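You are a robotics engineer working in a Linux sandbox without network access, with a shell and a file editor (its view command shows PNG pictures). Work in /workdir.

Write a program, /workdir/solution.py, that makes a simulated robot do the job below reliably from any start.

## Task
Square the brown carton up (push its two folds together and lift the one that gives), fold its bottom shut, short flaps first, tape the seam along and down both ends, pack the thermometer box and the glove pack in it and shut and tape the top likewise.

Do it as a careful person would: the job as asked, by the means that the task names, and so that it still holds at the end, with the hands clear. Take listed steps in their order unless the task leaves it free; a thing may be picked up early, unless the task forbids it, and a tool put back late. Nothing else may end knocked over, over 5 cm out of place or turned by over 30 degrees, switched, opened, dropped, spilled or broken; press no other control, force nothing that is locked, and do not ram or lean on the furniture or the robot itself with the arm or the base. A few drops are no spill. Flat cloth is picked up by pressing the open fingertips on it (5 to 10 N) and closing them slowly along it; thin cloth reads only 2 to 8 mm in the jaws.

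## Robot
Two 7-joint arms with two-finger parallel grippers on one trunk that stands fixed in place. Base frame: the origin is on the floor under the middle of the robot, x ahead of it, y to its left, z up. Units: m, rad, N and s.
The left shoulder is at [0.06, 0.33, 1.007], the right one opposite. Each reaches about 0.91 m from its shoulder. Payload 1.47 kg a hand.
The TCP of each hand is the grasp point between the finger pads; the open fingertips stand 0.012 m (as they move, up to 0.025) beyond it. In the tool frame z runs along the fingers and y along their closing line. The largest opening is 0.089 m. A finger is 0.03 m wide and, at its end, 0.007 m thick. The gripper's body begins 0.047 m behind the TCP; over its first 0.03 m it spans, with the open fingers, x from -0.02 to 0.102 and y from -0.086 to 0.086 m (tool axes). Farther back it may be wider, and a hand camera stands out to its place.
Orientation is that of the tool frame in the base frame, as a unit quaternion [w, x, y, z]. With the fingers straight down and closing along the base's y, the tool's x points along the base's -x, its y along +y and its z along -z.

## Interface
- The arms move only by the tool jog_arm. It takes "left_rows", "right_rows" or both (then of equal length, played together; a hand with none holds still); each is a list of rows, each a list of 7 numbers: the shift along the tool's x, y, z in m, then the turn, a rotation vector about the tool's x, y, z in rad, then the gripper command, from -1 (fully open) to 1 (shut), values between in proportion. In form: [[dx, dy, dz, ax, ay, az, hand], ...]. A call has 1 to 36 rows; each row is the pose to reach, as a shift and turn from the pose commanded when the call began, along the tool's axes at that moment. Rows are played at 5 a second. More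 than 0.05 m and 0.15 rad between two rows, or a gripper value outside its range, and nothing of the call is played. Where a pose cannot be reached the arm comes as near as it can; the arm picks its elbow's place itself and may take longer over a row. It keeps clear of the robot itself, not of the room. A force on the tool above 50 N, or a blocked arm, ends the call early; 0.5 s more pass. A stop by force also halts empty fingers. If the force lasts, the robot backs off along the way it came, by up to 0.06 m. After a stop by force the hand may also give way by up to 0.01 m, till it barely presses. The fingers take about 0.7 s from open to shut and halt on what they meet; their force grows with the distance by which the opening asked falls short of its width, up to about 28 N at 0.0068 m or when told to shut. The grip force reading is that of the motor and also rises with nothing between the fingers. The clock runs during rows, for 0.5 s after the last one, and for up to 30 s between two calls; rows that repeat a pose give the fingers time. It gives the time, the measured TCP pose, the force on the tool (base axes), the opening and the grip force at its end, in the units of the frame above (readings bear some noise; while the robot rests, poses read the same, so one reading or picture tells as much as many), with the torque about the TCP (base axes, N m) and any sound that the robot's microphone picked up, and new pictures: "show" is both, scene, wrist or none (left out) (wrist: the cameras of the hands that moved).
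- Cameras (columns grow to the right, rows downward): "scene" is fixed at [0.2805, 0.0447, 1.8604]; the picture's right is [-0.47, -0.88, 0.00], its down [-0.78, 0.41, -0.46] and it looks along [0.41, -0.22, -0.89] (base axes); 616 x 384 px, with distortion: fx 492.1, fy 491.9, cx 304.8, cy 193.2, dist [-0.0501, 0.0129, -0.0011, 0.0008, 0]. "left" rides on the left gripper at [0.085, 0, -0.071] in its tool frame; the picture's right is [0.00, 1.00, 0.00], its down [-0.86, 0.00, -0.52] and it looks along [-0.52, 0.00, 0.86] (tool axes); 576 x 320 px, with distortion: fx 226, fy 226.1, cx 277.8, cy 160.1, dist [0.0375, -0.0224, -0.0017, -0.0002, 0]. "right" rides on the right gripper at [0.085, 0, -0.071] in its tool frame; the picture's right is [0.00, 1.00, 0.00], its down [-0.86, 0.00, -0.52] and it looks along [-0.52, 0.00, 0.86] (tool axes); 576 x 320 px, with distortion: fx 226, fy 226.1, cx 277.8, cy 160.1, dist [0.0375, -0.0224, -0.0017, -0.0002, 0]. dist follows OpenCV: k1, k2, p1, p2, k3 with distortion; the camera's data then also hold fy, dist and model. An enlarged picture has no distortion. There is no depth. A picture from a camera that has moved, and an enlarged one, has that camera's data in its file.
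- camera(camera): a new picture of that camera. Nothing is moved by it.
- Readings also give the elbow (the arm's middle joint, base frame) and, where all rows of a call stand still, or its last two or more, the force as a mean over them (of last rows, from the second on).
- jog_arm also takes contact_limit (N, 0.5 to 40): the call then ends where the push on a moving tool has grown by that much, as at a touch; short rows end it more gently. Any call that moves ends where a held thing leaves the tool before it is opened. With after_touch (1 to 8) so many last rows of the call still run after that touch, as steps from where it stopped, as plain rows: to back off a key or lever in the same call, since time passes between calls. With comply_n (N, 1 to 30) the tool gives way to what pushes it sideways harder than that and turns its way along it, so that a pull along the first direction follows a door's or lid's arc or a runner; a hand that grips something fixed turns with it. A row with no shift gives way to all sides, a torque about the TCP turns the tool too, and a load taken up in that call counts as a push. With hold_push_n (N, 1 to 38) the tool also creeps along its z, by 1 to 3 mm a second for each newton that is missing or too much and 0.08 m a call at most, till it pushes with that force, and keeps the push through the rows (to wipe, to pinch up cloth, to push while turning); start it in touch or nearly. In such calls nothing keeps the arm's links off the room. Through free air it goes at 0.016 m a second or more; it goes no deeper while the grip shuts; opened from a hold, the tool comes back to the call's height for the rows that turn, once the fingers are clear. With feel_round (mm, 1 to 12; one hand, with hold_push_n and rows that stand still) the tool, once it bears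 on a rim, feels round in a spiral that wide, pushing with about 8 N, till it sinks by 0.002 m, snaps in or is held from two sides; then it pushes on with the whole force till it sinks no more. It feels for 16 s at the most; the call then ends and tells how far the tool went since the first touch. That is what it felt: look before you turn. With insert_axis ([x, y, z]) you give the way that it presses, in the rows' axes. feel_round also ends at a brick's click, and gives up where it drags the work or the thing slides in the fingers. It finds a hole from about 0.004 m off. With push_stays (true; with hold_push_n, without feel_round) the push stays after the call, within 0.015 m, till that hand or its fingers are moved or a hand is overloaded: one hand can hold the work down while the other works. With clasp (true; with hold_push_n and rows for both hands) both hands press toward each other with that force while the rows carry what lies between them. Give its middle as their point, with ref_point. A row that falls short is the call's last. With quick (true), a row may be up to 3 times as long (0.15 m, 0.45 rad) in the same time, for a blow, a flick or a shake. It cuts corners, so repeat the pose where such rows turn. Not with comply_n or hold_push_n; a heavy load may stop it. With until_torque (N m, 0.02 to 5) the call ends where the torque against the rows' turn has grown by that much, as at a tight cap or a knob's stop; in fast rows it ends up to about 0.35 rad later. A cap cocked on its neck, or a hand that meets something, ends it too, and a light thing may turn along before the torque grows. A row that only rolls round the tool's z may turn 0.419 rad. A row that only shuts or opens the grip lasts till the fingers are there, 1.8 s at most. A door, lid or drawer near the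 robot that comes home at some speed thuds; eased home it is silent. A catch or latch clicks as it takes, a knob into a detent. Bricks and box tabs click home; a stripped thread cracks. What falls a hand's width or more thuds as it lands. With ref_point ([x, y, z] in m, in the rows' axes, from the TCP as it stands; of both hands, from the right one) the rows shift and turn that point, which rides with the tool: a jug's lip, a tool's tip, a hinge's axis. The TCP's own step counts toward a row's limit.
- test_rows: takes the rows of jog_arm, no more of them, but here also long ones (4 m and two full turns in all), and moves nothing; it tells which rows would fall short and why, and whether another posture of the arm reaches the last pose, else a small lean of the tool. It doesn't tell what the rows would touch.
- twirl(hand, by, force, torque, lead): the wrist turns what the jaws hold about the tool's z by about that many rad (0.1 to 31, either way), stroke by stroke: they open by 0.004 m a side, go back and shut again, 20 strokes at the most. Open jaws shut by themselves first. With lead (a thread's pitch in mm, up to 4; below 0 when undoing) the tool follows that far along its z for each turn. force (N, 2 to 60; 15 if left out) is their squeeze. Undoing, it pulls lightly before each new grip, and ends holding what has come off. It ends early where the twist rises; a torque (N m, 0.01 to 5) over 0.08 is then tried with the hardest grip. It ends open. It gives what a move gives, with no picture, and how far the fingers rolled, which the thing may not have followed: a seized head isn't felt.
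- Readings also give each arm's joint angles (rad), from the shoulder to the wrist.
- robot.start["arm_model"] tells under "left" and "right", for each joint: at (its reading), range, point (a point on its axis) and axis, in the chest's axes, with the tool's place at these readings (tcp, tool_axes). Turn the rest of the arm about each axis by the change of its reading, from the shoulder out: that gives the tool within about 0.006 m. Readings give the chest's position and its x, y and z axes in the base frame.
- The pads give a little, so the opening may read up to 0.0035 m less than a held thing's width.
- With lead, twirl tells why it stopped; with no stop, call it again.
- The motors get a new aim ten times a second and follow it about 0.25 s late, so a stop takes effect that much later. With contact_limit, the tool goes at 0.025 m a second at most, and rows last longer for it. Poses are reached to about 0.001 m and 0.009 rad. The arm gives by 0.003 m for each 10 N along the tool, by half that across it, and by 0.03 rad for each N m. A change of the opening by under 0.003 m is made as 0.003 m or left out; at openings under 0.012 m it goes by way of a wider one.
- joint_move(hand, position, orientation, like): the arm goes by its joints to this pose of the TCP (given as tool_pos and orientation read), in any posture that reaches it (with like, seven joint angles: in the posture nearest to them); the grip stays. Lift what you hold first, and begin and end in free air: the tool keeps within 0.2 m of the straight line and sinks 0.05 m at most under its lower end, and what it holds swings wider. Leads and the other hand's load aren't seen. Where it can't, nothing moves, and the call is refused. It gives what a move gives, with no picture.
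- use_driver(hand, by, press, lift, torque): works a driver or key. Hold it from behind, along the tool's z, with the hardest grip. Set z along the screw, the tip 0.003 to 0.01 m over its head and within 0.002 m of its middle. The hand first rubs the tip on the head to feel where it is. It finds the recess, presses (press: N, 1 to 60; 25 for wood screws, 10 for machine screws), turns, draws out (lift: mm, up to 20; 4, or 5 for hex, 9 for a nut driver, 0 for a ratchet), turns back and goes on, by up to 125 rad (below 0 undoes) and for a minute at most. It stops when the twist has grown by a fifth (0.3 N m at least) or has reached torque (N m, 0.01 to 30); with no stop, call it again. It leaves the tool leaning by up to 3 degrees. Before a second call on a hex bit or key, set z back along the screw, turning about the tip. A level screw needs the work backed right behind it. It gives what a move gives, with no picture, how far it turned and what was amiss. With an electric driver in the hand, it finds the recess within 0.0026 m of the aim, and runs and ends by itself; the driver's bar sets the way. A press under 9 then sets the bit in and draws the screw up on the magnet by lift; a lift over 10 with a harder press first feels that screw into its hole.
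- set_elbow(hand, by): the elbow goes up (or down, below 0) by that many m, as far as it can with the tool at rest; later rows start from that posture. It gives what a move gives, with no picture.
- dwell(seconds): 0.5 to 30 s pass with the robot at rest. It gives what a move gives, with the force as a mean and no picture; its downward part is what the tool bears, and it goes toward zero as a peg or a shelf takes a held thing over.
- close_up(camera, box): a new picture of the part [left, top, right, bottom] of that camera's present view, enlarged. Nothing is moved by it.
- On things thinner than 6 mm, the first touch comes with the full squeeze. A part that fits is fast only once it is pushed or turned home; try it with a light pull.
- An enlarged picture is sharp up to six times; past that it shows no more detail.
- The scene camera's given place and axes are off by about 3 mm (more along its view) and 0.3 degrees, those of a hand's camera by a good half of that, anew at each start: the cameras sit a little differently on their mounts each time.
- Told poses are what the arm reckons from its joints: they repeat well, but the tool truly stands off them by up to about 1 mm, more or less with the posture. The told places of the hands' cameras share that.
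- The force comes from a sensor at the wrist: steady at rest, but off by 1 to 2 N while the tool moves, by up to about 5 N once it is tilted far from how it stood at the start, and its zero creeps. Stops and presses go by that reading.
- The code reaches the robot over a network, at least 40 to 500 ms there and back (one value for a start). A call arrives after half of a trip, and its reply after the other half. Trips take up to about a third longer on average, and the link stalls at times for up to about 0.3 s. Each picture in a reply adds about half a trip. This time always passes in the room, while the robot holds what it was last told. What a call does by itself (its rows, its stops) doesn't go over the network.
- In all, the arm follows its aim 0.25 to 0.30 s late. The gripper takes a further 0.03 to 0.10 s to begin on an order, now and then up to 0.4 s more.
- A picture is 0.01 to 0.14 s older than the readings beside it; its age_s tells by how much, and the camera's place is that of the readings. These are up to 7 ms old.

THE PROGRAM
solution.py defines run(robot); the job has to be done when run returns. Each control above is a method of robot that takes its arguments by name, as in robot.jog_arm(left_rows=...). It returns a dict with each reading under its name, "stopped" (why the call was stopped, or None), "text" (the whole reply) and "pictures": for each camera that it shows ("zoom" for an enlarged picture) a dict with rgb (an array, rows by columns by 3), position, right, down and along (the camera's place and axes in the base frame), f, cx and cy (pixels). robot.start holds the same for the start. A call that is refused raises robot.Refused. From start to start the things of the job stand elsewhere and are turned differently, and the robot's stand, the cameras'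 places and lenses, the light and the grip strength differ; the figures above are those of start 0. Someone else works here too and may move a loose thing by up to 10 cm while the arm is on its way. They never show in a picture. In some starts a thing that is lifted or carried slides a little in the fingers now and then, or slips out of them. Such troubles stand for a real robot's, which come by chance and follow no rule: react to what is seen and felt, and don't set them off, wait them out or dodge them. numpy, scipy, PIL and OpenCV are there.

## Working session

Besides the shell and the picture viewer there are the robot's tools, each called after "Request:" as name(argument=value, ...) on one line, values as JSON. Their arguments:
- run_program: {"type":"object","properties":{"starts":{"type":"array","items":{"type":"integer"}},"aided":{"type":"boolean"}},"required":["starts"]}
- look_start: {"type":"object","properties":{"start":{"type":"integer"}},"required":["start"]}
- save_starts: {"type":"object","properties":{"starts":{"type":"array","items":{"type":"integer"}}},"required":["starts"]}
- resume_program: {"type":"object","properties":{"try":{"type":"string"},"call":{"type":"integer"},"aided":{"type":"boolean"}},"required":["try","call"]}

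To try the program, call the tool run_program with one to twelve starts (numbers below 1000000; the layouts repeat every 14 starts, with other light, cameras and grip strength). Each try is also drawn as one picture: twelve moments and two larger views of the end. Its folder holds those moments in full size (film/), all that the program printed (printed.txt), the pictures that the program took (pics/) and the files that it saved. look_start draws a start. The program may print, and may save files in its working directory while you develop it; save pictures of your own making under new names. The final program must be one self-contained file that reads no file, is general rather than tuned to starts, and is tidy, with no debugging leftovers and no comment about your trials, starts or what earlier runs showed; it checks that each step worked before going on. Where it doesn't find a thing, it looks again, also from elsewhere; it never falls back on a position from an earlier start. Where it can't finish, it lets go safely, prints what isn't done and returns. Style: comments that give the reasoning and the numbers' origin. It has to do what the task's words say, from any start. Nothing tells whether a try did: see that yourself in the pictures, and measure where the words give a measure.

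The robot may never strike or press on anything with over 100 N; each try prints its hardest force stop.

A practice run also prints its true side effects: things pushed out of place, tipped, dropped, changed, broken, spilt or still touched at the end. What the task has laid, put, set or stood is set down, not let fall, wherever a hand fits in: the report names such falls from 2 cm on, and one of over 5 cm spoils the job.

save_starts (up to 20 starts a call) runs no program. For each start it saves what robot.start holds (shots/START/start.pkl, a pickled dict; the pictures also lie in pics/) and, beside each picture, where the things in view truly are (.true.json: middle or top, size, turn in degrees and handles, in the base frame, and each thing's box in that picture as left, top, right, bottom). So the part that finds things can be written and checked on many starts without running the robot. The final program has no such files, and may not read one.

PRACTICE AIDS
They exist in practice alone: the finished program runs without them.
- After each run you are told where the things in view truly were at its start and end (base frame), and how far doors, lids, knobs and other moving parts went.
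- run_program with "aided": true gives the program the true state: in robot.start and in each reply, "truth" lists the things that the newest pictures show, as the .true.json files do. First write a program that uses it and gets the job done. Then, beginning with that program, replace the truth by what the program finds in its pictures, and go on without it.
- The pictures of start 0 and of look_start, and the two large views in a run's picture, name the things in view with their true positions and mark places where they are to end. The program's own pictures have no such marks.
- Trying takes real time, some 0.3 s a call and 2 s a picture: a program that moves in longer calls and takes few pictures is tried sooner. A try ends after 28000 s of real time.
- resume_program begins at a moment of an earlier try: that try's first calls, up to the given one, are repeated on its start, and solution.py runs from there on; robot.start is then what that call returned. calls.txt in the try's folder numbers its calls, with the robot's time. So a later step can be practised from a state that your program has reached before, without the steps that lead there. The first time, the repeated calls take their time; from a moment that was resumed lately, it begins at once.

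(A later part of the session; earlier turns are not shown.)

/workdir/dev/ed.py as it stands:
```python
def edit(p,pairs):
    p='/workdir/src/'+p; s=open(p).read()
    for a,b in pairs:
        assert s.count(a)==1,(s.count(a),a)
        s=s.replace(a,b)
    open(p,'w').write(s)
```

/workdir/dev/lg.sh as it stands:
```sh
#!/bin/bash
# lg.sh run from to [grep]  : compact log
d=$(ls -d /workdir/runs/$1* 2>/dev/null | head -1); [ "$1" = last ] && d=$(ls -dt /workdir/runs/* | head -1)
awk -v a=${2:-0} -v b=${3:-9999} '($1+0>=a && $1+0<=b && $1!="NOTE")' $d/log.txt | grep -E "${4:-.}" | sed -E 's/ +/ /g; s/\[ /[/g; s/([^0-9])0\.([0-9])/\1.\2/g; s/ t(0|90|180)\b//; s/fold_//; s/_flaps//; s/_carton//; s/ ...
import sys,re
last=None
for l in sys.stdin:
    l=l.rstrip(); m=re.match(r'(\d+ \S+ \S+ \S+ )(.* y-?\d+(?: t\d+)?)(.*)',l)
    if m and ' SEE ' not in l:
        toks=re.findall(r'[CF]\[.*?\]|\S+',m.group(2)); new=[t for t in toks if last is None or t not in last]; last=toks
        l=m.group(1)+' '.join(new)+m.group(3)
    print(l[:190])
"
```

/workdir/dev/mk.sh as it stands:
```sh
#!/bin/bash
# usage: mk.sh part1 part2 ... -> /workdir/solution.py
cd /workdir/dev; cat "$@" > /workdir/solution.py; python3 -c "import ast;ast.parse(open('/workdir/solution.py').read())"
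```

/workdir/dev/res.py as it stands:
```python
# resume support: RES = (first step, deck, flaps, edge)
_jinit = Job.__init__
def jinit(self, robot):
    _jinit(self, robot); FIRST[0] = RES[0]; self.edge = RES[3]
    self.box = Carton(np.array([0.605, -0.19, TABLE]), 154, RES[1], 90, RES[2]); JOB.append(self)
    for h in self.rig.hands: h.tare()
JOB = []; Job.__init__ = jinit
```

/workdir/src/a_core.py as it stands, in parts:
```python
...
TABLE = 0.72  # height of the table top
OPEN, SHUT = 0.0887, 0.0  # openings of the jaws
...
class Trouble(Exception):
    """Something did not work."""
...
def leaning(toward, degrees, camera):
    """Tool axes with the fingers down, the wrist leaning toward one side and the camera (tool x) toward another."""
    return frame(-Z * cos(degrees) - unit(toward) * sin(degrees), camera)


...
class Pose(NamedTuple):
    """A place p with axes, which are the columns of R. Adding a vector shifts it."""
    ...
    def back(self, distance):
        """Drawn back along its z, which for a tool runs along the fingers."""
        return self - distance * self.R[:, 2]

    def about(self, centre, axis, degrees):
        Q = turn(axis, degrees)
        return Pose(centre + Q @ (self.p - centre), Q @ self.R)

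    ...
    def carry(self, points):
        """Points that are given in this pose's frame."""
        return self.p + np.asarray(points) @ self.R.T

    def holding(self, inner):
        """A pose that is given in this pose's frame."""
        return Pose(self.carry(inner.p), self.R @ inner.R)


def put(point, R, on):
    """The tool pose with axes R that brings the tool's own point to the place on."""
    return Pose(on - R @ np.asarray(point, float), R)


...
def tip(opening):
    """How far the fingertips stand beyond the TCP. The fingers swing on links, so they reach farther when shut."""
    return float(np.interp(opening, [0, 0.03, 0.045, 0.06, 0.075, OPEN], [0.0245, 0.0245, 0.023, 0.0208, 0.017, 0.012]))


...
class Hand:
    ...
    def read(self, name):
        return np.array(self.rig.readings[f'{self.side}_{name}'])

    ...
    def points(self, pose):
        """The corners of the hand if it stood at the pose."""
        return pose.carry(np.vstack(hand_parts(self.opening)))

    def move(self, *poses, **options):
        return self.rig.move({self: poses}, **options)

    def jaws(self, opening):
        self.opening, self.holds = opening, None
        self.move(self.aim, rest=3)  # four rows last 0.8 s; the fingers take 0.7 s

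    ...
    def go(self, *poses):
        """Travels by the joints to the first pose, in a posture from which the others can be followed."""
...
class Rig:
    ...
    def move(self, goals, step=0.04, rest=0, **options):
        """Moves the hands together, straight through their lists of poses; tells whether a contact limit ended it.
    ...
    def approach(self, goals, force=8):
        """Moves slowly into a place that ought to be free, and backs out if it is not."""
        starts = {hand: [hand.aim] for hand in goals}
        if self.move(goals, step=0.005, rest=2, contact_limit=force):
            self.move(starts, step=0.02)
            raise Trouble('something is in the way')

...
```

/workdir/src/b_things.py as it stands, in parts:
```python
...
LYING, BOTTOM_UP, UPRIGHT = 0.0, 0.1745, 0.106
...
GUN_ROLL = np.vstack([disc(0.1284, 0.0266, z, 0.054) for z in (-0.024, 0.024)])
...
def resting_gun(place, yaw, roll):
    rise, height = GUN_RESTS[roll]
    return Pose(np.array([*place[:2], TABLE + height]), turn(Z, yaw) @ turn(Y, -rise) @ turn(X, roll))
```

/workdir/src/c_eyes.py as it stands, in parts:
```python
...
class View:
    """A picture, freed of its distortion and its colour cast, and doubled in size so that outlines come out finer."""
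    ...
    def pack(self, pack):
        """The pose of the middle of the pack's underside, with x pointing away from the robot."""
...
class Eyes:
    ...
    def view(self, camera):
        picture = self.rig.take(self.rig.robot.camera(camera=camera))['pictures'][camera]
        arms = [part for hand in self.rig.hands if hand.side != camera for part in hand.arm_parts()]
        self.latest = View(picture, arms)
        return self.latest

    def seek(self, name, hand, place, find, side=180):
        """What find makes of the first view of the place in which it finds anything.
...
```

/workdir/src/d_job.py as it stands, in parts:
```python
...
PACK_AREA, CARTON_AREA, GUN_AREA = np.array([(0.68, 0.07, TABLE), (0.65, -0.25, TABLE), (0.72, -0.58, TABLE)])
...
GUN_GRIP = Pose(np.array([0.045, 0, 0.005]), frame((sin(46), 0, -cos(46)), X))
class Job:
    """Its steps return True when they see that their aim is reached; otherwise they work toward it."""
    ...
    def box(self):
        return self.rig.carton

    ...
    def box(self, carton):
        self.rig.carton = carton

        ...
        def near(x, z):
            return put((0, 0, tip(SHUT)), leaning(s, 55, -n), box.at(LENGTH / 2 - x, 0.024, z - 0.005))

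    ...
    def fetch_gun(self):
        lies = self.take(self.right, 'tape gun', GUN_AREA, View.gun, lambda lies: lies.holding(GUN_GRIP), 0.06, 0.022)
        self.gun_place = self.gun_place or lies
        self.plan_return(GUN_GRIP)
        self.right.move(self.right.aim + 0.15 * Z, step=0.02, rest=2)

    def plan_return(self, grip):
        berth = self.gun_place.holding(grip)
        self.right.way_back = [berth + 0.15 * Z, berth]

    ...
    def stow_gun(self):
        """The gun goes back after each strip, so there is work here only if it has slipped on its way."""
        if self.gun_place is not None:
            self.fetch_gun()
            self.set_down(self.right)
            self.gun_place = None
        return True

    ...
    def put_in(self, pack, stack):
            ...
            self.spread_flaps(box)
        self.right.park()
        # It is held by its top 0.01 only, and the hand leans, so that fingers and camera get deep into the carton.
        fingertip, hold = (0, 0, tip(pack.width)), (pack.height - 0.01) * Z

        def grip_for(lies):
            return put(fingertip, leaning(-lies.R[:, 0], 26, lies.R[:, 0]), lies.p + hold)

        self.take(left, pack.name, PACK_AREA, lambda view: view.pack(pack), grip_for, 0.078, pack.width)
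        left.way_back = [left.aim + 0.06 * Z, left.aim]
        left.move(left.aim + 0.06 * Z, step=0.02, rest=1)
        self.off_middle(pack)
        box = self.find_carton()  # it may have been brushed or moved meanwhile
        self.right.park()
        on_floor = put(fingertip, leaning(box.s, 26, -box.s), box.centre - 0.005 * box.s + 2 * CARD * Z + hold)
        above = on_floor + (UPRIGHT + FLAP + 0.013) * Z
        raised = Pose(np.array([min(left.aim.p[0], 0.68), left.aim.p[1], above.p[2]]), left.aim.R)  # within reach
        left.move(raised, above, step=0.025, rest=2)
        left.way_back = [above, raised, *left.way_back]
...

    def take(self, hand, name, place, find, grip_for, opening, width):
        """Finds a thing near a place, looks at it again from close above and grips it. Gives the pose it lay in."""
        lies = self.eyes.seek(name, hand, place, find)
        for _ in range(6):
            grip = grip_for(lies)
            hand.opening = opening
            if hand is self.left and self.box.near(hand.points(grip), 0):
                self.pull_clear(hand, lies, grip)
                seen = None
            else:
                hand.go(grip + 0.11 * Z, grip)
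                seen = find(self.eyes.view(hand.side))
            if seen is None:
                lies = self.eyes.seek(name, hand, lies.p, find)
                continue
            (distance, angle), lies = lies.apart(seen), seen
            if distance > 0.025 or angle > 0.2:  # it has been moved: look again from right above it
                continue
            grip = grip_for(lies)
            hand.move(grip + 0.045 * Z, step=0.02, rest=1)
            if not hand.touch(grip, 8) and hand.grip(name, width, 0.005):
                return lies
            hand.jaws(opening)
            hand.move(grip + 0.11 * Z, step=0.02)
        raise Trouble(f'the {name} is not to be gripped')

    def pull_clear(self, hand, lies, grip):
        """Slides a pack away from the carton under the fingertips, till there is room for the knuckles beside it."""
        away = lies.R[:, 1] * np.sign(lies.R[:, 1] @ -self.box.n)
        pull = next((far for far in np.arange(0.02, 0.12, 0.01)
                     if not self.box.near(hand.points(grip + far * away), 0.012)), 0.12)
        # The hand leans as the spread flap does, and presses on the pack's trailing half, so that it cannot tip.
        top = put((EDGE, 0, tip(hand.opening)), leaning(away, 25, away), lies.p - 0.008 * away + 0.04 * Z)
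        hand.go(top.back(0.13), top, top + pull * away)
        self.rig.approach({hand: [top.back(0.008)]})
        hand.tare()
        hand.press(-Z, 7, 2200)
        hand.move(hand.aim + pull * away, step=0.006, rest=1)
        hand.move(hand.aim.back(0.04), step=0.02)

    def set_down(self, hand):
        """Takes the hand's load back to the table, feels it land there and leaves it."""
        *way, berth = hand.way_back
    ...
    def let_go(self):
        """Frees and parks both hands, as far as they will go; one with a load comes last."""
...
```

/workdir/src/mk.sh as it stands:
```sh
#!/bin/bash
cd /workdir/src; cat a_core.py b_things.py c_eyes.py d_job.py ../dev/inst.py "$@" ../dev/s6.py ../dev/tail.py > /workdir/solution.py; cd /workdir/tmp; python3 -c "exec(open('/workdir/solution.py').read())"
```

```bash
cd /workdir; dev/lg.sh 059_start137 140 175; ls runs/059_start137 runs/059_start137/pics | head -60; grep -n "^15[0-9]\|^16[0-2]" runs/059_start137/calls.txt | cut -c1-200
```

```text
140 right_flap:1129 [0,-1,9]40 [0,0,1]0 bB86 fB88 lB90 rB90 sk88 Th(.630,.018,.740,-16,0) Gl(.759,.149,.739,-15,0) Gun(.727,-.607,.749,-5,0) C[.595 -.186 .841] y155
141 right_flap:1129 [1,0,10]41 [0,0,0]0 bB89 fB90 C[.594 -.186 .841]
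142 right_flap:1129 [2,-1,13]41 [0,0,0]0 
143 right_flap:1132 [2,-1,13]41 [0,0,-1]0 
144 take:1337 [2,0,13]41 [0,0,0]89 
145 take:1337 [2,-1,13]41 [0,0,0]89 bB90
146 SEE 11 right gun [.63 -.619 .749] y-5.2 | [[.632 -.615 .749]] -5.
147 take:1345 [2,-1,12]41 [0,0,0]60 
148 take:1345 [2,-1,12]41 [0,1,0]60 
149 SEE 12 right gun [.634 -.614 .749] y-5.3 | [[.632 -.615 .749]] -5.
150 take:1354 [1,0,12]41 [0,1,0]60 bB90 fB90 lB90 rB90 sk88 Th(.630,.018,.740,-16,0) Gl(.759,.149,.739,-15,0) Gun(.727,-.607,.749,-5,0)
151 take:1355 [1,-1,13]41 [0,0,0]60 bB90 fB90 lB90 rB90 sk88 Th(.630,.018,.740,-16,0) Gl(.759,.149,.739,-15,0) Gun(.727,-.607,.749,-5,0)
152 take:1355 [1,-1,12]41 [0,1,1]22 bB90 fB90 lB90 rB90 sk88 Th(.630,.018,.740,-16,0) Gl(.759,.149,.739,-15,0) Gun(.727,-.605,.749,-6,0)
153 fetch_gun:1138 [2,-1,5]40 [0,1,0]0 bB85 fB86 lB90 rB90 sk88 Th(.630,.018,.740,-16,0) Gl(.759,.149,.739,-15,0) Gun(.704,-.701,.766,-18,90) thud STOP  9 (right hand): the held thing left
154 fetch_gun:1138 [4,-1,17]42 [0,1,0]0 bB90 fB90 lB90 rB90 sk88 Th(.630,.018,.740,-16,0) Gl(.759,.149,.739,-15,0) Gun(.704,-.701,.766,-18,90)
155 release:1391 [-1,1,4]40 [0,0,0]0 bB76 fB78 lB89 rB89 sk88 Th(.630,.018,.740,-16,0) Gl(.759,.149,.739,-15,0) Gun(.704,-.701,.766,-18,90)
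156 let_go:1400 [0,0,0]40 [0,0,0]0 bB52 fB52 lB88 rB88 sk88 Th(.630,.018,.740,-16,0) Gl(.759,.149,.739,-15,0) Gun(.704,-.701,.766,-18,90) STOP  3 (left hand): the held thing left
157 let_go:1400 [0,0,0]40 [0,0,0]0 bB52 fB52 lB88 rB88 sk88 Th(.630,.018,.740,-16,0) Gl(.759,.149,.739,-15,0) Gun(.704,-.701,.766,-18,90)
158 let_go:1400 [-1,0,0]40 [0,0,0]0 bB52 lB88 sk88 Th(.630,.018,.740,-16,0) Gl(.759,.149,.739,-15,0) Gun(.704,-.701,.766,-18,90)
159 let_go:1400 [-1,1,0]40 [0,0,0]0 bB52 fB52 lB88 rB88 sk88 Th(.630,.018,.740,-16,0) Gl(.759,.149,.739,-15,0)
160 find:880 [-1,1,0]40 [0,0,0]89 bB52 fB52 lB88 rB88 sk88 Th(.630,.018,.740,-16,0) Gl(.759,.149,.739,-15,0)
161 find:880 [0,1,0]40 [0,0,0]89 bB52 fB52 lB88 rB88 sk88 Th(.630,.018,.740,-16,0) Gl(.759,.149,.739,-15,0)
162 SEE 13 right carton [.586 -.185] y153.8 sk87 d.17 [52, 88, 50, 88] | bB52 fB52 lB88 rB88 sk88 C[.59 -.182 .841] y154
162 TAPE -.090 .000 .87
162 TAPE -.060 .000 .87
162 TAPE -.030 .000 .21
162 TAPE .000 .000 .15
162 TAPE .030 .000 .15
162 TAPE .060 .000 .90
162 TAPE .090 .000 .91
163 right_flap:1115 [0,1,-1]40 [0,0,0]0 bB52 fB52 lB88 rB88 C[.59 -.182 .841] y154
164 right_flap:1115 [0,0,0]40 [0,0,0]0 
165 right_flap:1116 [0,1,-1]40 [0,0,0]0 
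166 right_flap:1119 [0,1,0]40 [0,2,7]0 bB72 fT3 rB89 C[.593 -.178 .841]
167 right_flap:1125 [0,0,-1]40 [0,1,7]0 bB74
168 right_flap:1126 [0,0,0]40 [0,1,6]0 
169 right_flap:1128 [1,-2,6]40 [-1,2,3]0 bB82 fB84 lB89 C[.593 -.18 .841]
170 right_flap:1129 [1,-2,8]41 [0,0,1]0 bB87 fB88 lB90 rB90 C[.592 -.18 .841]
171 right_flap:1129 [2,-1,9]41 [0,0,0]0 bB89 bT2 fB90 C[.592 -.181 .841]
172 right_flap:1129 [2,-1,12]41 [0,0,0]0 C[.592 -.182 .841]
173 right_flap:1132 [1,-1,12]41 [0,0,0]0 bB90
174 take:1337 [2,-1,12]41 [0,0,0]89 
175 take:1337 [1,-1,12]41 [0,0,0]89 Gun(.704,-.701,.766,-18,90)
runs/059_start137:
calls.txt
film
film.png
log.txt
looks.pkl
pics
printed.txt
solution.py

runs/059_start137/pics:
000_left.json
000_left.png
000_right.json
000_right.png
000_scene.json
000_scene.png
003_right.json
003_right.png
006_right.json
006_right.png
015_scene.json
015_scene.png
020_right.json
020_right.png
050_right.json
050_right.png
069_right.json
069_right.png
093_right.json
093_right.png
116_right.json
116_right.png
139_right.json
139_right.png
141_right.json
141_right.png
181_right.json
181_right.png
184_right.json
184_right.png
199_right.json
199_right.png
215_right.json
215_right.png
217_right.json
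217_right.png
219_right.json
219_right.png
221_scene.json
221_scene.png
226_right.json
226_right.png
243_right.json
243_right.png
245_right.json
245_right.png
247_right.json
247_right.png
249_scene.json
150:150 390.8 s jog_arm
151:151 394.8 s jog_arm
152:152 396.8 s jog_arm
153:153 399.7 s jog_arm
154:154 401.0 s jog_arm
155:155 402.8 s jog_arm
156:156 404.1 s jog_arm
157:157 405.3 s jog_arm
158:158 412.1 s joint_move
159:159 418.1 s joint_move
160:160 420.4 s jog_arm
161:161 427.4 s joint_move
162:162 427.7 s camera
```

```bash
cd /workdir; cat tmp/q4.py
```

```text
exec(open('/workdir/dev/rp.py').read())
_fit=View.fit
def fit(s,mask,guesses,varied,n,parts):
    if len(guesses)==3:
        s.m=mask
        for g in guesses:
            r=_fit(s,mask,[g],varied,n,parts)
            if r is None: print('  -',end=''); continue
            o=np.argwhere(mask&grown(~mask,1))[:,::-1].astype(float); d=s.drawn(parts(r)); mi=outside(map(s.project,parts(r)),o)
            print('  %.2f/%.2f/%.2f'%(np.mean(1-1/(1+(mi/3)**2)),np.sum(d&~mask)/d.sum(),np.mean(~grown(d,3)[mask])),end='')
    return _fit(s,mask,guesses,varied,n,parts)
View.fit=fit
ims=[]; lo,hi=map(int,sys.argv[2:4])
for tag,cam,mk,a,k,T in looks(sys.argv[1],'gun'):
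    if lo<=int(tag.split(':')[1])<=hi:
        v=mk(); r=v.gun(); t=[x for x in T if x['name']=='red tape gun']
        print(' ',tag,cam,r and (r.p,round(yaw_of(r)),r.R[2].round(1)),t and (t[0].get('handles'),t[0]['centre'][2],t[0]['yaw'],t[0].get('tilt')))
        im=show(v,[r.carry(GUN_HANDLE),r.carry(GUN_ROLL)] if r else (),'orange'); c=v.project(np.array(t[0]['centre'])).astype(int) if t else (500,300); x0,y0=max(0,c[0]-170),max(0,c[1]-170); ims.append(im[y0:y0+340,x0:x0+340])
sheet(ims,4,.9)
```

```bash
cd /workdir/runs; grep -H "slipped\|slid far" 05[4-9]*/printed.txt | cut -c1-220; for d in $(grep -l "gun has slipped" 05[4-9]*/printed.txt | xargs -n1 dirname); do echo $d; grep -h "held thing left" $d/log.txt | grep "right hand" | grep "thud" | sed -E 's/ +/ /g' | grep -oE "^[0-9]+ [a-z_:0-9]+|Gun\([^)]*\)|row [0-9]+" | tr '\n' ' '; echo; done
```

```text
054_start110/printed.txt:While trying to shut and tape its bottom: the tape gun has slipped out of the right hand 135 f:1434 shut:997 tape:1123
057_start111/printed.txt:While trying to shut and tape its top: the tape gun has slipped out of the right hand 326 f:1454 shut:1012 tape:1138
057_start114/printed.txt:While trying to shut and tape its bottom: the tape gun has slipped out of the right hand 154 f:1454 shut:1011 fetch_gun:1115
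058_start124/printed.txt:While trying to shut and tape its bottom: the tape gun has slipped out of the right hand 137 f:1455 shut:1012 tape:1138
058_start124/printed.txt:While trying to shut and tape its bottom: the tape gun has slid far in the fingers 169 f:1455 shut:1012 tape:1145
058_start128/printed.txt:While trying to pack the thermometer box: the thermometer box has slipped out of the left hand 233 f:1455 <lambda>:838 put_in:1261
058_start128/printed.txt:While trying to pack the glove pack: the glove pack has slipped out of the left hand 282 f:1455 <lambda>:839 put_in:1267
058_start131/printed.txt:While trying to shut and tape its bottom: the tape gun has slipped out of the right hand 249 f:1455 shut:1015 set_down:1347
058_start131/printed.txt:While letting go with the left hand: the thermometer box has slipped out of the left hand 332 release:1361 set_down:1347 move:263
059_start130/printed.txt:While trying to shut and tape its bottom: the tape gun has slipped out of the right hand 155 f:1487 shut:1035 tape:1161
059_start136/printed.txt:While trying to shut and tape its top: the tape gun has slipped out of the right hand 404 f:1487 shut:1038 set_down:1379
059_start137/printed.txt:While trying to shut and tape its bottom: the tape gun has slipped out of the right hand 154 f:1487 shut:1034 fetch_gun:1138
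054_start110

057_start111
325 tape:1138 Gun(0.806,-0.556,0.749,35,0) row 3 
057_start114

058_start124
136 tape:1138 Gun(0.783,-0.566,0.749,44,0) row 6 
058_start131
249 set_down:1347 Gun(0.713,-0.669,0.749,1,0) row 4 
059_start130

059_start136

059_start137
153 fetch_gun:1138 Gun(0.704,-0.701,0.766,-18,90) row 9 
```

```bash
cd /workdir; for x in "054_start110 131 136" "057_start111 322 327" "057_start114 150 155" "058_start124 133 138" "058_start131 245 250" "059_start130 151 156" "059_start136 400 405"; do echo == $x; dev/lg.sh $x | grep -v TAPE | sed -E 's/(Th|Gl)\([^)]*\) //g; s/[bflr][BT]-?[0-9]+ //g' | cut -c1-150; done
```

```text
== 054_start110 131 136
131 take:1303 [2,-1,12]41 [0,-3,0]60 sk87 Gun(.760,-.622,.749,28,0) C[.601 -.183 .841] y156
132 take:1303 [2,-1,12]41 [0,-3,0]22 
133 fetch_gun:1100 [2,-1,12]41 [0,-3,-4]22 Gun(.760,-.622,.899,28,1)
134 tape:1123 [2,-1,6]40 [0,-3,0]0 Gun(.705,-.532,.749,0,0) STOP  11 (right hand): the held thing lef
135 tape:1123 [1,0,16]41 [0,-3,0]0 fB90
136 release:1338 [-1,1,4]40 [0,-3,0]0 C[.601 -.182 .842] y155
== 057_start111 322 327
322 take:1323 [3,-2,12]41 [0,0,0]60 sk87 Gun(.768,-.545,.749,18,0) C[.626 -.18 .772] y-22
323 take:1323 [3,-2,12]41 [-1,1,0]22 Gun(.769,-.545,.749,18,0)
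324 fetch_gun:1115 [4,-2,12]41 [0,0,-4]22 Gun(.769,-.544,.898,18,1)
325 tape:1138 [2,-1,6]41 [0,1,0]0 Gun(.806,-.556,.749,35,0) thud STOP  3 (right hand): the held thing left
326 tape:1138 [4,-2,17]42 [0,1,0]0 fT90
327 release:1358 [0,0,3]40 [0,1,0]0 C[.623 -.18 .772] y-23 STOP  5 (left hand): the held thing left
== 057_start114 150 155
150 take:1322 [1,-1,12]41 [-1,0,0]60 sk87 Gun(.801,-.551,.749,4,0) C[.598 -.184 .841] y156
151 take:1323 [1,-1,13]41 [-1,0,0]60 bB90
152 take:1323 [1,-1,12]41 [-2,0,2]22 Gun(.801,-.548,.749,4,0)
153 fetch_gun:1115 [1,-1,6]40 [-1,0,0]0 Gun(.798,-.557,.749,8,0) STOP  6 (right hand): the held thing left
154 fetch_gun:1115 [3,-1,16]41 [-1,0,0]0 C[.598 -.185 .841]
155 release:1358 [-1,1,4]40 [-1,0,0]0 sk88 C[.596 -.183 .843] y155
== 058_start124 133 138
133 take:1324 [2,-1,14]41 [0,0,0]60 sk88 Gun(.760,-.622,.749,28,0) C[.594 -.188 .841] y154
134 take:1324 [2,-1,14]41 [-1,0,2]22 Gun(.759,-.621,.749,28,0)
135 fetch_gun:1115 [2,-1,13]41 [0,0,-5]22 Gun(.759,-.621,.899,28,0)
136 tape:1138 [2,-1,6]40 [-1,0,-1]0 Gun(.783,-.566,.749,44,0) thud STOP  6 (right hand): the held thing left
137 tape:1138 [2,0,17]41 [-1,0,0]0 fB90
138 release:1359 [-1,1,5]40 [-1,0,0]0 C[.592 -.186 .842]
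== 058_start131 245 250
245 tape:1184 [-1,0,15]0 [1,-1,-1]22 sk87 Gun(.590,-.277,1.096,-39,89) C[.64 -.188 .841] y159
246 tape:1185 [0,0,0]0 [1,-1,-1]22 Gun(.590,-.277,1.096,-46,89) C[.637 -.185 .841] y160
247 shut:1014 [0,-1,0]0 [1,-1,0]22 Gun(.591,-.277,1.096,-46,89)
248 set_down:1346 [0,0,0]0 [0,0,0]22 Gun(.740,-.626,.895,20,2)
249 set_down:1347 [0,-1,0]0 [0,1,4]0 Gun(.713,-.669,.749,1,0) thud STOP  4 (right hand): the held thing left
250 let_go:1368 [0,0,0]0 [0,-2,3]0 lB90
== 059_start130 151 156
151 take:1355 [3,-1,13]41 [0,-1,0]60 sk88 Gun(.781,-.517,.749,11,0)
152 take:1355 [3,-1,13]41 [-1,-1,0]22 sk88 Gun(.781,-.516,.749,11,0)
153 fetch_gun:1138 [3,-1,13]41 [0,-1,-4]22 sk88 Gun(.781,-.516,.898,11,1)
154 tape:1161 [2,-1,6]40 [0,-1,-1]0 sk88 Gun(.803,-.470,.749,7,0) STOP  8 (right hand): the held thing left
155 tape:1161 [3,-1,17]41 [0,0,-1]0 sk87 Gun(.803,-.470,.749,7,0)
156 release:1391 [-1,1,4]40 [0,-1,-1]0 sk88 Gun(.803,-.470,.749,7,0)
== 059_start136 400 405
400 tape:1208 [0,0,0]0 [0,0,0]22 sk87 Gun(.564,-.273,1.029,-10,91) C[.611 -.188 .772] y-25
401 shut:1037 [0,0,0]0 [0,0,0]22 Gun(.564,-.273,1.029,-11,91)
402 set_down:1378 [0,0,0]0 [0,0,-1]22 Gun(.809,-.570,.935,8,17)
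403 set_down:1378 [0,0,0]0 [0,0,0]22 Gun(.838,-.612,.901,13,1) F[.639 -.122 .772]
404 set_down:1379 [0,-1,0]0 [0,0,5]0 Gun(.841,-.623,.749,16,0) C[.611 -.188 .772] STOP  8 (right hand): the held thing left
405 let_go:1400 [0,-1,0]0 [0,0,4]0 
```

```bash
cd /workdir/src; cp -r /workdir/src /workdir/tmp/src_ctx8_start; cat > /workdir/tmp/e.py <<'EOF'
exec(open('/workdir/dev/ed.py').read())
edit('d_job.py',[
("""        lies = self.take(self.right, 'tape gun', GUN_AREA, View.gun, lambda lies: lies.holding(GUN_GRIP), 0.06, 0.022)
        self.gun_place = self.gun_place or lies
        self.plan_return(GUN_GRIP)
        self.right.move(self.right.aim + 0.15 * Z, step=0.02, rest=2)
""",
"""        lies = self.take(self.right, 'tape gun', GUN_AREA, View.gun, self.turn_hub_up,
                         lambda lies: lies.holding(GUN_GRIP), 0.06, 0.022)
        self.gun_place = self.gun_place or lies
        self.plan_return(GUN_GRIP)
        self.right.move(self.right.aim + 0.15 * Z, step=0.02, rest=2)

    def turn_hub_up(self, lies):
        \"\"\"Gives a gun that has tumbled a quarter turn toward lying as it did; tells whether that was needed.\"\"\"
        right, (nose, _, hub) = self.right, lies.R.T
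        if hub @ Z > 0.5:
            return False
        if hub @ Z > -0.5:  # it stands: the top of its roll is pushed over by 0.06, twice what it takes to tip it
            top = put((0, 0, tip(SHUT)), leaning(-X, 40, X), lies.carry(GUN_ROLL.mean(axis=0)) + 0.035 * Z)
            right.opening = SHUT
            right.go(top + 0.065 * hub + 0.09 * Z, top + 0.065 * hub, top - 0.04 * hub)
            self.rig.approach({right: [top + 0.065 * hub, top - 0.04 * hub]})
            return True
        # It lies on its hub, and is stood on its roll, which puts the handle high enough for the hand to lie level.
        grip = lies.about(lies.p, nose, 180).holding(GUN_GRIP)
        stood = grip.about(lies.p, nose, 85) + 0.052 * Z
        right.go(grip + 0.11 * Z, grip, stood + 0.06 * Z, stood, stood.back(0.07))
        self.rig.approach({right: [grip]})
        if right.grip('tape gun', 0.022, 0.005):
            right.way_back = [grip + 0.11 * Z, stood + 0.06 * Z, stood]
            self.set_down(right)
        return True
"""),
("""        self.take(left, pack.name, PACK_AREA, lambda view: view.pack(pack), grip_for, 0.078, pack.width)
""",
"""        self.take(left, pack.name, PACK_AREA, lambda view: view.pack(pack),
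                  lambda lies: self.pull_clear(lies, grip_for(lies)), grip_for, 0.078, pack.width)
"""),
("""    def take(self, hand, name, place, find, grip_for, opening, width):
        \"\"\"Finds a thing near a place, looks at it again from close above and grips it. Gives the pose it lay in.\"\"\"
""",
"""    def take(self, hand, name, place, find, make_ready, grip_for, opening, width):
        \"\"\"Finds a thing near a place, looks at it again from close above and grips it. Gives the pose it lay in.

        make_ready shifts the thing if it cannot be gripped as it lies, and tells whether it did.
        \"\"\"
"""),
("""            grip = grip_for(lies)
            hand.opening = opening
            if hand is self.left and self.box.near(hand.points(grip), 0):
                self.pull_clear(hand, lies, grip)
                seen = None
            else:
                hand.go(grip + 0.11 * Z, grip)
""",
"""            grip, seen = grip_for(lies), None
            hand.opening = opening
            if not make_ready(lies):
                hand.go(grip + 0.11 * Z, grip)
"""),
("""    def pull_clear(self, hand, lies, grip):
        \"\"\"Slides a pack away from the carton under the fingertips, till there is room for the knuckles beside it.\"\"\"
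""",
"""    def pull_clear(self, lies, grip):
        \"\"\"Slides a pack away under the fingertips if the carton leaves no room for the knuckles; tells if it did.\"\"\"
        hand = self.left
        if not self.box.near(hand.points(grip), 0):
            return False
"""),
("""        hand.move(hand.aim.back(0.04), step=0.02)

    def set_down""",
"""        hand.move(hand.aim.back(0.04), step=0.02)
        return True

    def set_down"""),
])
EOF
python3 /workdir/tmp/e.py
cat > /workdir/tmp/x.py <<'EOF'
RES=(1, BOTTOM_UP, (50,88,50,88), 0.49)
def _run(robot):
    job = Job(robot)
    job.gun_place = resting_gun((0.634,-0.614), -5.3, 0)
    job.stow_gun()
    job.eyes.seek('gun', job.right, GUN_AREA, View.gun)
    job.let_go()
run = _run
EOF
./mk.sh ../dev/res.py ../tmp/x.py
```

```text
(no output)
```

Request:
resume_program(try="059_start137", call=159, aided=true)

```text
start 137: the program ran to its end; ended at 601 s after 53 calls; force stops 0; side effects: pc gun on the floor; picture: runs/060_start137/film.png
truly, at the start (base frame, m): thermometer box middle [0.63, 0.018, 0.74], turned -16.0 degrees; brown carton inside top [0.644, -0.174, 0.793], turned -86.0 degrees; glove pack middle [0.759, 0.149, 0.739], turned -15.0 degrees; brown carton back bottom flap middle [0.612, -0.316, 0.731], turned to 0.0 degrees (shut 90.0, open 0.0); brown carton front bottom flap middle [0.602, -0.177, 0.722], turned to 0.0 degrees (shut 90.0, open 0.0); brown carton left bottom flap middle [0.603, -0.142, 0.728], turned to 0.0 degrees (shut 90.0, open 0.0); brown carton right bottom flap middle [0.619, -0.351, 0.724], turned to -0.0 degrees (shut 90.0, open 0.0)
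truly, at the end (base frame, m): brown carton middle [0.624, -0.119, 0.841], turned 154.0 degrees; thermometer box middle [0.63, 0.018, 0.74], turned -16.0 degrees; glove pack middle [0.759, 0.149, 0.739], turned -15.0 degrees; brown carton back bottom flap middle [0.569, -0.221, 0.914], turned to 52.1 degrees (shut 90.0, open 0.0); brown carton back wall middle [0.557, -0.246, 0.841], turned to 91.8 degrees (shut 90.0, open 0.0); brown carton right bottom flap middle [0.526, -0.152, 0.889], turned to 88.2 degrees (shut 90.0, open 0.0); brown carton right wall middle [0.494, -0.136, 0.841], turned to 88.2 degrees (shut 90.0, open 0.0); brown carton left bottom flap middle [0.655, -0.213, 0.889], turned to 88.2 degrees (shut 90.0, open 0.0); brown carton front bottom flap middle [0.611, -0.145, 0.914], turned to 52.4 degrees (shut 90.0, open 0.0); brown carton back top flap middle [0.557, -0.246, 0.755], turned to 0.4 degrees (shut 90.0, open 0.0); brown carton left wall middle [0.686, -0.23, 0.841], turned to 88.2 degrees (shut 90.0, open 0.0); brown carton right top flap middle [0.494, -0.136, 0.759], turned to -0.0 degrees (shut 90.0, open 0.0)
truly, parts that move: brown carton back bottom flap turns from 90 (shut) to 0 (open) degrees: 0 at the start, -5 to 90.3 on the way, 52.1 at the end; brown carton front bottom flap turns from 90 (shut) to 0 (open) degrees: 0 at the start, -4.3 to 90.3 on the way, 52.4 at the end; brown carton left bottom flap turns from 90 (shut) to 0 (open) degrees: 0 at the start, 0 to 94.1 on the way, 88.2 at the end; brown carton right bottom flap turns from 90 (shut) to 0 (open) degrees: -0 at the start, -0 to 93.6 on the way, 88.2 at the end; brown carton back wall turns from 90 (shut) to 0 (open) degrees: 178 at the start, 75.5 to 178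 on the way, 91.8 at the end; brown carton left wall turns from 90 (shut) to 0 (open) degrees: 2 at the start, 2 to 104.5 on the way, 88.2 at the end; brown carton right wall turns from 90 (shut) to 0 (open) degrees: 2 at the start, 2 to 104.5 on the way, 88.2 at the end; brown carton back top flap turns from 90 (shut) to 0 (open) degrees: 0 at the start, -1.7 to 1.3 on the way, 0.4 at the end
EXC Trouble('the tape gun is not to be seen') [('_run', 1549), ('stow_gun', 1249), ('fetch_gun', 1149), ('take', 1385), ('seek', 833)]
STEPS
```

```bash
cd /workdir; dev/lg.sh 060_start137 | grep -v TAPE | sed -E 's/(Th|Gl)\([^)]*\) ?//g; s/[bflr][BT]-?[0-9]+ //g' | cut -c1-150
```

```text
1 take:1377 [0,0,0]40 [0,0,0]89 sk88 
2 take:1377 [0,0,0]40 [0,0,0]89 sk88 Gun(.704,-.701,.766,-18,90)
3 SEE 1 right gun [.615 -.677 .736] y-17.8 | [[.617 -.673 .738]] -18.
4 turn_hub_up:1163 [0,0,0]40 [0,0,0]0 sk88 Gun(.704,-.701,.766,-18,90) C[.59 -.182 .841] y154
5 turn_hub_up:1163 [0,0,0]40 [0,0,0]0 F[.624 -.119 .841]
6 turn_hub_up:1164 [0,0,0]40 [0,1,0]0 Gun(.716,-.653,.766,0,90)
7 turn_hub_up:1164 [0,0,0]40 [0,1,0]0 sk88 Gun(.717,-.639,.766,5,90)
8 take:1385 [0,0,0]40 [0,0,0]89 Gun(.711,-.598,.766,20,90)
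9 take:1385 [0,0,0]40 [0,0,0]89 
10 SEE 2 right gun [.622 -.632 .736] y19.4 | [[.626 -.629 .738]] 20.
11 turn_hub_up:1163 [0,0,0]40 [0,0,0]0 Gun(.711,-.598,.766,20,90)
12 turn_hub_up:1163 [1,0,0]40 [0,0,0]0 sk88 Gun(.711,-.598,.766,20,90)
13 turn_hub_up:1164 [0,0,0]40 [0,1,0]0 sk88 Gun(.688,-.545,.766,40,90)
14 turn_hub_up:1164 [0,0,0]40 [0,1,1]0 sk88 Gun(.679,-.531,.766,46,90)
15 take:1385 [0,0,0]40 [0,0,0]89 sk88 Gun(.660,-.505,.766,58,90)
16 take:1385 [0,0,0]40 [0,0,0]89 Gun(.660,-.505,.766,58,90)
17 SEE 3 right gun [.61 -.584 .736] y54.3 | [[.611 -.582 .738]] 58.
18 turn_hub_up:1163 [0,0,0]40 [0,0,0]0 Gun(.660,-.505,.766,58,90)
19 turn_hub_up:1163 [1,0,0]40 [0,0,0]0 sk88 Gun(.660,-.505,.766,58,90)
20 turn_hub_up:1164 [0,0,-1]40 [0,0,1]0 sk88 Gun(.603,-.474,.766,81,90)
21 turn_hub_up:1164 [0,0,-1]40 [0,0,1]0 sk88 Gun(.591,-.470,.766,86,90)
22 take:1385 [0,0,-1]40 [0,0,0]89 sk88 Gun(.587,-.467,.766,87,90)
23 take:1385 [0,0,0]40 [0,0,0]89 sk88 Gun(.587,-.467,.766,87,90)
24 SEE 4 right gun [.58 -.557 .736] y87.2 | [[.582 -.558 .738]] 87.
25 turn_hub_up:1163 [1,0,0]40 [0,0,0]0 sk88 Gun(.587,-.467,.766,87,90)
26 turn_hub_up:1163 [0,0,0]40 [0,0,0]0 sk88 Gun(.587,-.467,.766,87,90)
27 turn_hub_up:1164 [0,0,-1]40 [0,1,1]0 sk88 Gun(.518,-.471,.765,110,76)
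28 turn_hub_up:1164 [0,0,-1]40 [0,0,3]0 sk88 Gun(.516,-.472,.766,110,73)
29 take:1385 [0,0,-1]40 [0,0,1]89 sk88 Gun(.514,-.473,.766,110,73)
30 take:1385 [0,0,-1]40 [0,0,0]89 sk88 Gun(.518,-.472,.765,109,76)
31 SEE 5 right gun None
32 take:1385 [0,-1,-1]40 [0,0,0]89 sk88 Gun(.518,-.472,.765,109,76)
33 SEE 6 right gun [.542 -.553 .75 ] y111.8 | [[.552 -.557 .74 ]] 109.
34 turn_hub_up:1163 [0,0,-1]40 [0,0,0]0 sk88 Gun(.518,-.472,.765,109,76)
35 turn_hub_up:1163 [0,0,-1]40 [0,0,0]0 sk88 Gun(.518,-.472,.765,109,76)
36 turn_hub_up:1164 [0,0,0]40 [0,0,0]0 sk88 Gun(.557,-.462,.766,97,90)
37 turn_hub_up:1164 [0,0,-1]40 [0,0,0]0 sk88 Gun(.568,-.460,.766,93,90)
38 take:1385 [0,0,0]40 [0,0,0]89 sk88 Gun(.569,-.459,.766,93,90)
39 take:1385 [0,0,-1]40 [0,0,0]89 sk88 Gun(.569,-.459,.766,93,90)
40 SEE 7 right gun [.57 -.549 .736] y92.6 | [[.573 -.55 .738]] 93.
41 turn_hub_up:1163 [0,0,0]40 [0,0,0]0 sk88 Gun(.569,-.459,.766,93,90) C[.59 -.182 .841]
42 turn_hub_up:1163 [0,0,-1]40 [0,0,0]0 rB88
43 turn_hub_up:1164 [0,0,0]40 [0,0,3]0 Gun(.514,-.466,.766,109,73)
44 turn_hub_up:1164 [0,0,0]40 [0,0,0]0 Gun(.504,-.466,.768,110,64)
45 take:1385 [0,0,0]40 [0,0,0]89  thud
46 take:1385 [1,0,0]40 [0,0,0]89 
47 SEE 8 right gun None
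48 take:1385 [0,0,0]40 [0,0,0]89 sk88 
49 SEE 9 right gun None
50 take:1385 [0,0,0]40 [0,0,0]89 
51 SEE 10 right gun None
52 take:1385 [0,0,-1]40 [0,0,0]89 sk88 
53 SEE 11 scene gun None
```

View /workdir/runs/060_start137/film.png

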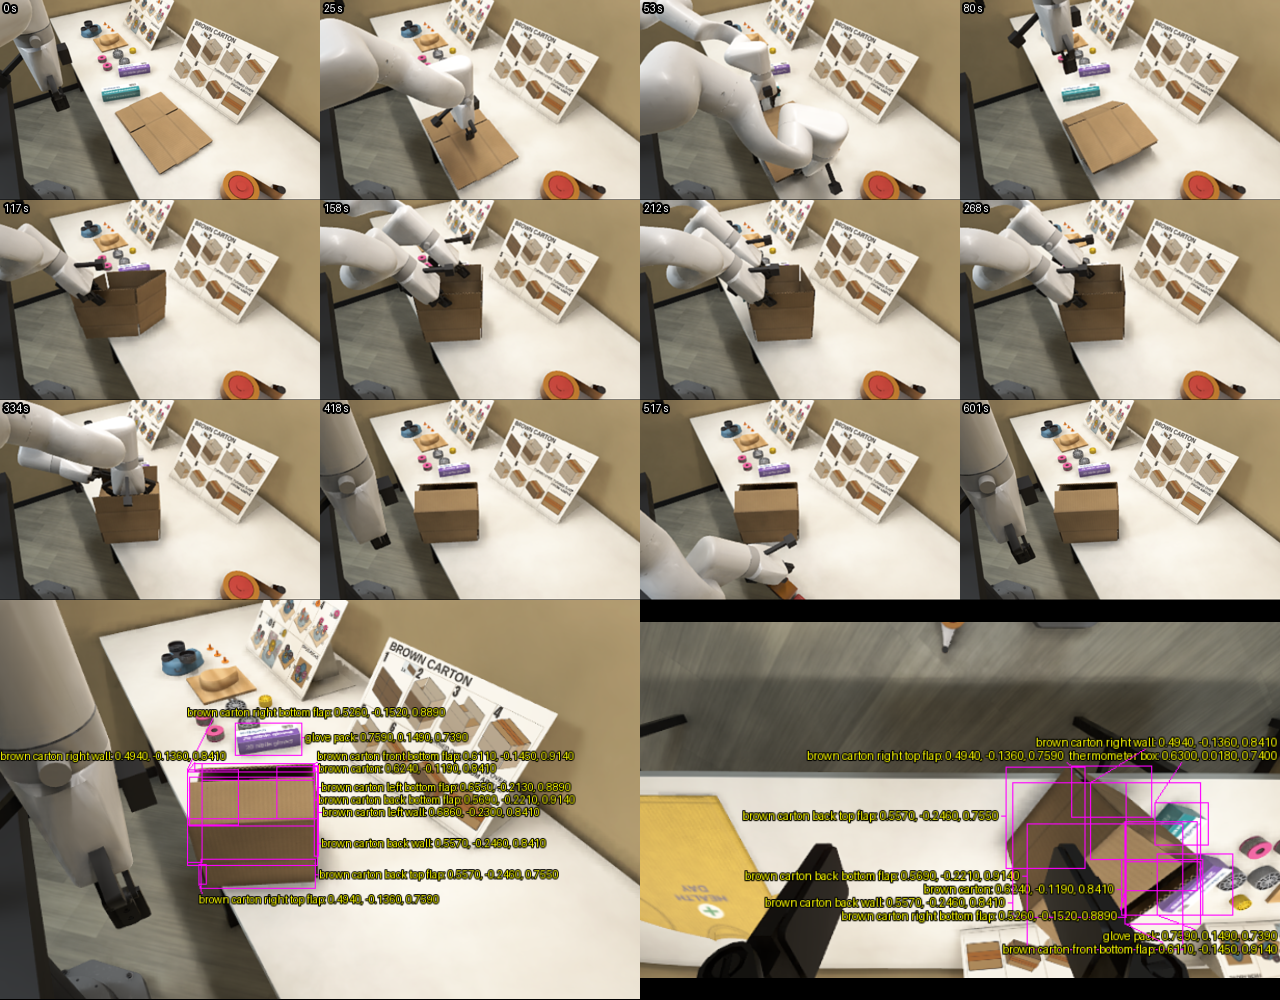

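```bash
cd /workdir/src; cat > /workdir/tmp/e.py <<'EOF'
import re
s=open('d_job.py').read()
a=s.index("    def turn_hub_up"); b=s.index("    def plan_return")
s=s[:a]+'''    def turn_hub_up(self, lies):
        """Tips a gun that has tumbled a quarter turn on toward lying hub up; tells whether that was needed."""
        right, (nose, roll_side, hub) = self.right, lies.R.T
        if hub @ Z > 0.5:
            return False
        if hub @ Z > -0.5:  # it stands: held by the top of its roll and leaned well over, it sinks on to its side
            place, width, side, foot, angle = lies.carry(GUN_ROLL.mean(axis=0)) + 0.035 * Z, 0.052, -hub, 0.026, 55
        else:  # it lies on its hub: it is stood on its roll, which puts the handle high enough for a level hand
            place, width, side, foot, angle = lies.carry(GUN_GRIP.p * [1, 1, -1]), 0.022, roll_side, 0.08, 85
        grip, axis = Pose(place, leaning(-nose, 40, nose)), np.cross(Z, side)
        edge = np.array([*(lies.p + foot * side)[:2], TABLE])  # the edge that it is tipped over
        homeward = ((self.gun_place or lies).p - lies.about(edge, axis, angle).p) * (X + Y)
        berth = grip.about(edge, axis, angle) + homeward
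        right.opening, right.way_back = 0.08, [grip + 0.06 * Z, berth.back(0.08) + 0.04 * Z, berth]
        right.go(grip + 0.11 * Z, grip, *right.way_back)
        self.rig.approach({right: [grip]})
        if not right.grip('tape gun', width, 0.008):
            right.jaws(0.08)
            raise Trouble('the tape gun is not to be gripped')
        self.set_down(right)
        return True

'''+s[b:]
open('d_job.py','w').write(s)
EOF
python3 /workdir/tmp/e.py; ./mk.sh ../dev/res.py ../tmp/x.py
```

```text
(no output)
```

Request:
resume_program(try="059_start137", call=159, aided=true)

```text
start 137: the program ran to its end; ended at 499 s after 31 calls; force stops 0; side effects: none; picture: runs/061_start137/film.png
truly, at the start (base frame, m): thermometer box middle [0.63, 0.018, 0.74], turned -16.0 degrees; brown carton inside top [0.644, -0.174, 0.793], turned -86.0 degrees; glove pack middle [0.759, 0.149, 0.739], turned -15.0 degrees; brown carton back bottom flap middle [0.612, -0.316, 0.731], turned to 0.0 degrees (shut 90.0, open 0.0); brown carton front bottom flap middle [0.602, -0.177, 0.722], turned to 0.0 degrees (shut 90.0, open 0.0); brown carton left bottom flap middle [0.603, -0.142, 0.728], turned to 0.0 degrees (shut 90.0, open 0.0); brown carton right bottom flap middle [0.619, -0.351, 0.724], turned to -0.0 degrees (shut 90.0, open 0.0)
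truly, at the end (base frame, m): brown carton middle [0.624, -0.119, 0.841], turned 154.0 degrees; thermometer box middle [0.63, 0.018, 0.74], turned -16.0 degrees; glove pack middle [0.759, 0.149, 0.739], turned -15.0 degrees; brown carton back bottom flap middle [0.569, -0.221, 0.914], turned to 52.1 degrees (shut 90.0, open 0.0); brown carton back wall middle [0.557, -0.246, 0.841], turned to 91.8 degrees (shut 90.0, open 0.0); brown carton right bottom flap middle [0.526, -0.152, 0.889], turned to 88.2 degrees (shut 90.0, open 0.0); brown carton right wall middle [0.494, -0.136, 0.841], turned to 88.2 degrees (shut 90.0, open 0.0); brown carton left bottom flap middle [0.655, -0.213, 0.889], turned to 88.2 degrees (shut 90.0, open 0.0); brown carton front bottom flap middle [0.611, -0.145, 0.914], turned to 52.4 degrees (shut 90.0, open 0.0); brown carton back top flap middle [0.557, -0.246, 0.755], turned to 0.4 degrees (shut 90.0, open 0.0); brown carton left wall middle [0.686, -0.23, 0.841], turned to 88.2 degrees (shut 90.0, open 0.0); brown carton right top flap middle [0.494, -0.136, 0.759], turned to -0.0 degrees (shut 90.0, open 0.0)
truly, parts that move: brown carton back bottom flap turns from 90 (shut) to 0 (open) degrees: 0 at the start, 0 to 52.1 on the way, 52.1 at the end; brown carton front bottom flap turns from 90 (shut) to 0 (open) degrees: 0 at the start, 0 to 52.4 on the way, 52.4 at the end; brown carton left bottom flap turns from 90 (shut) to 0 (open) degrees: 0 at the start, 0 to 88.2 on the way, 88.2 at the end; brown carton right bottom flap turns from 90 (shut) to 0 (open) degrees: -0 at the start, -0 to 88.2 on the way, 88.2 at the end; brown carton back wall turns from 90 (shut) to 0 (open) degrees: 91.8 at the start, 91.8 to 91.8 on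 the way, 91.8 at the end; brown carton right wall turns from 90 (shut) to 0 (open) degrees: 88.2 at the start, 88.2 to 88.2 on the way, 88.2 at the end; brown carton back top flap turns from 90 (shut) to 0 (open) degrees: 0.4 at the start, 0.4 to 0.4 on the way, 0.4 at the end; brown carton left wall turns from 90 (shut) to 0 (open) degrees: 88.2 at the start, 88.2 to 88.2 on the way, 88.2 at the end
STEPS
```

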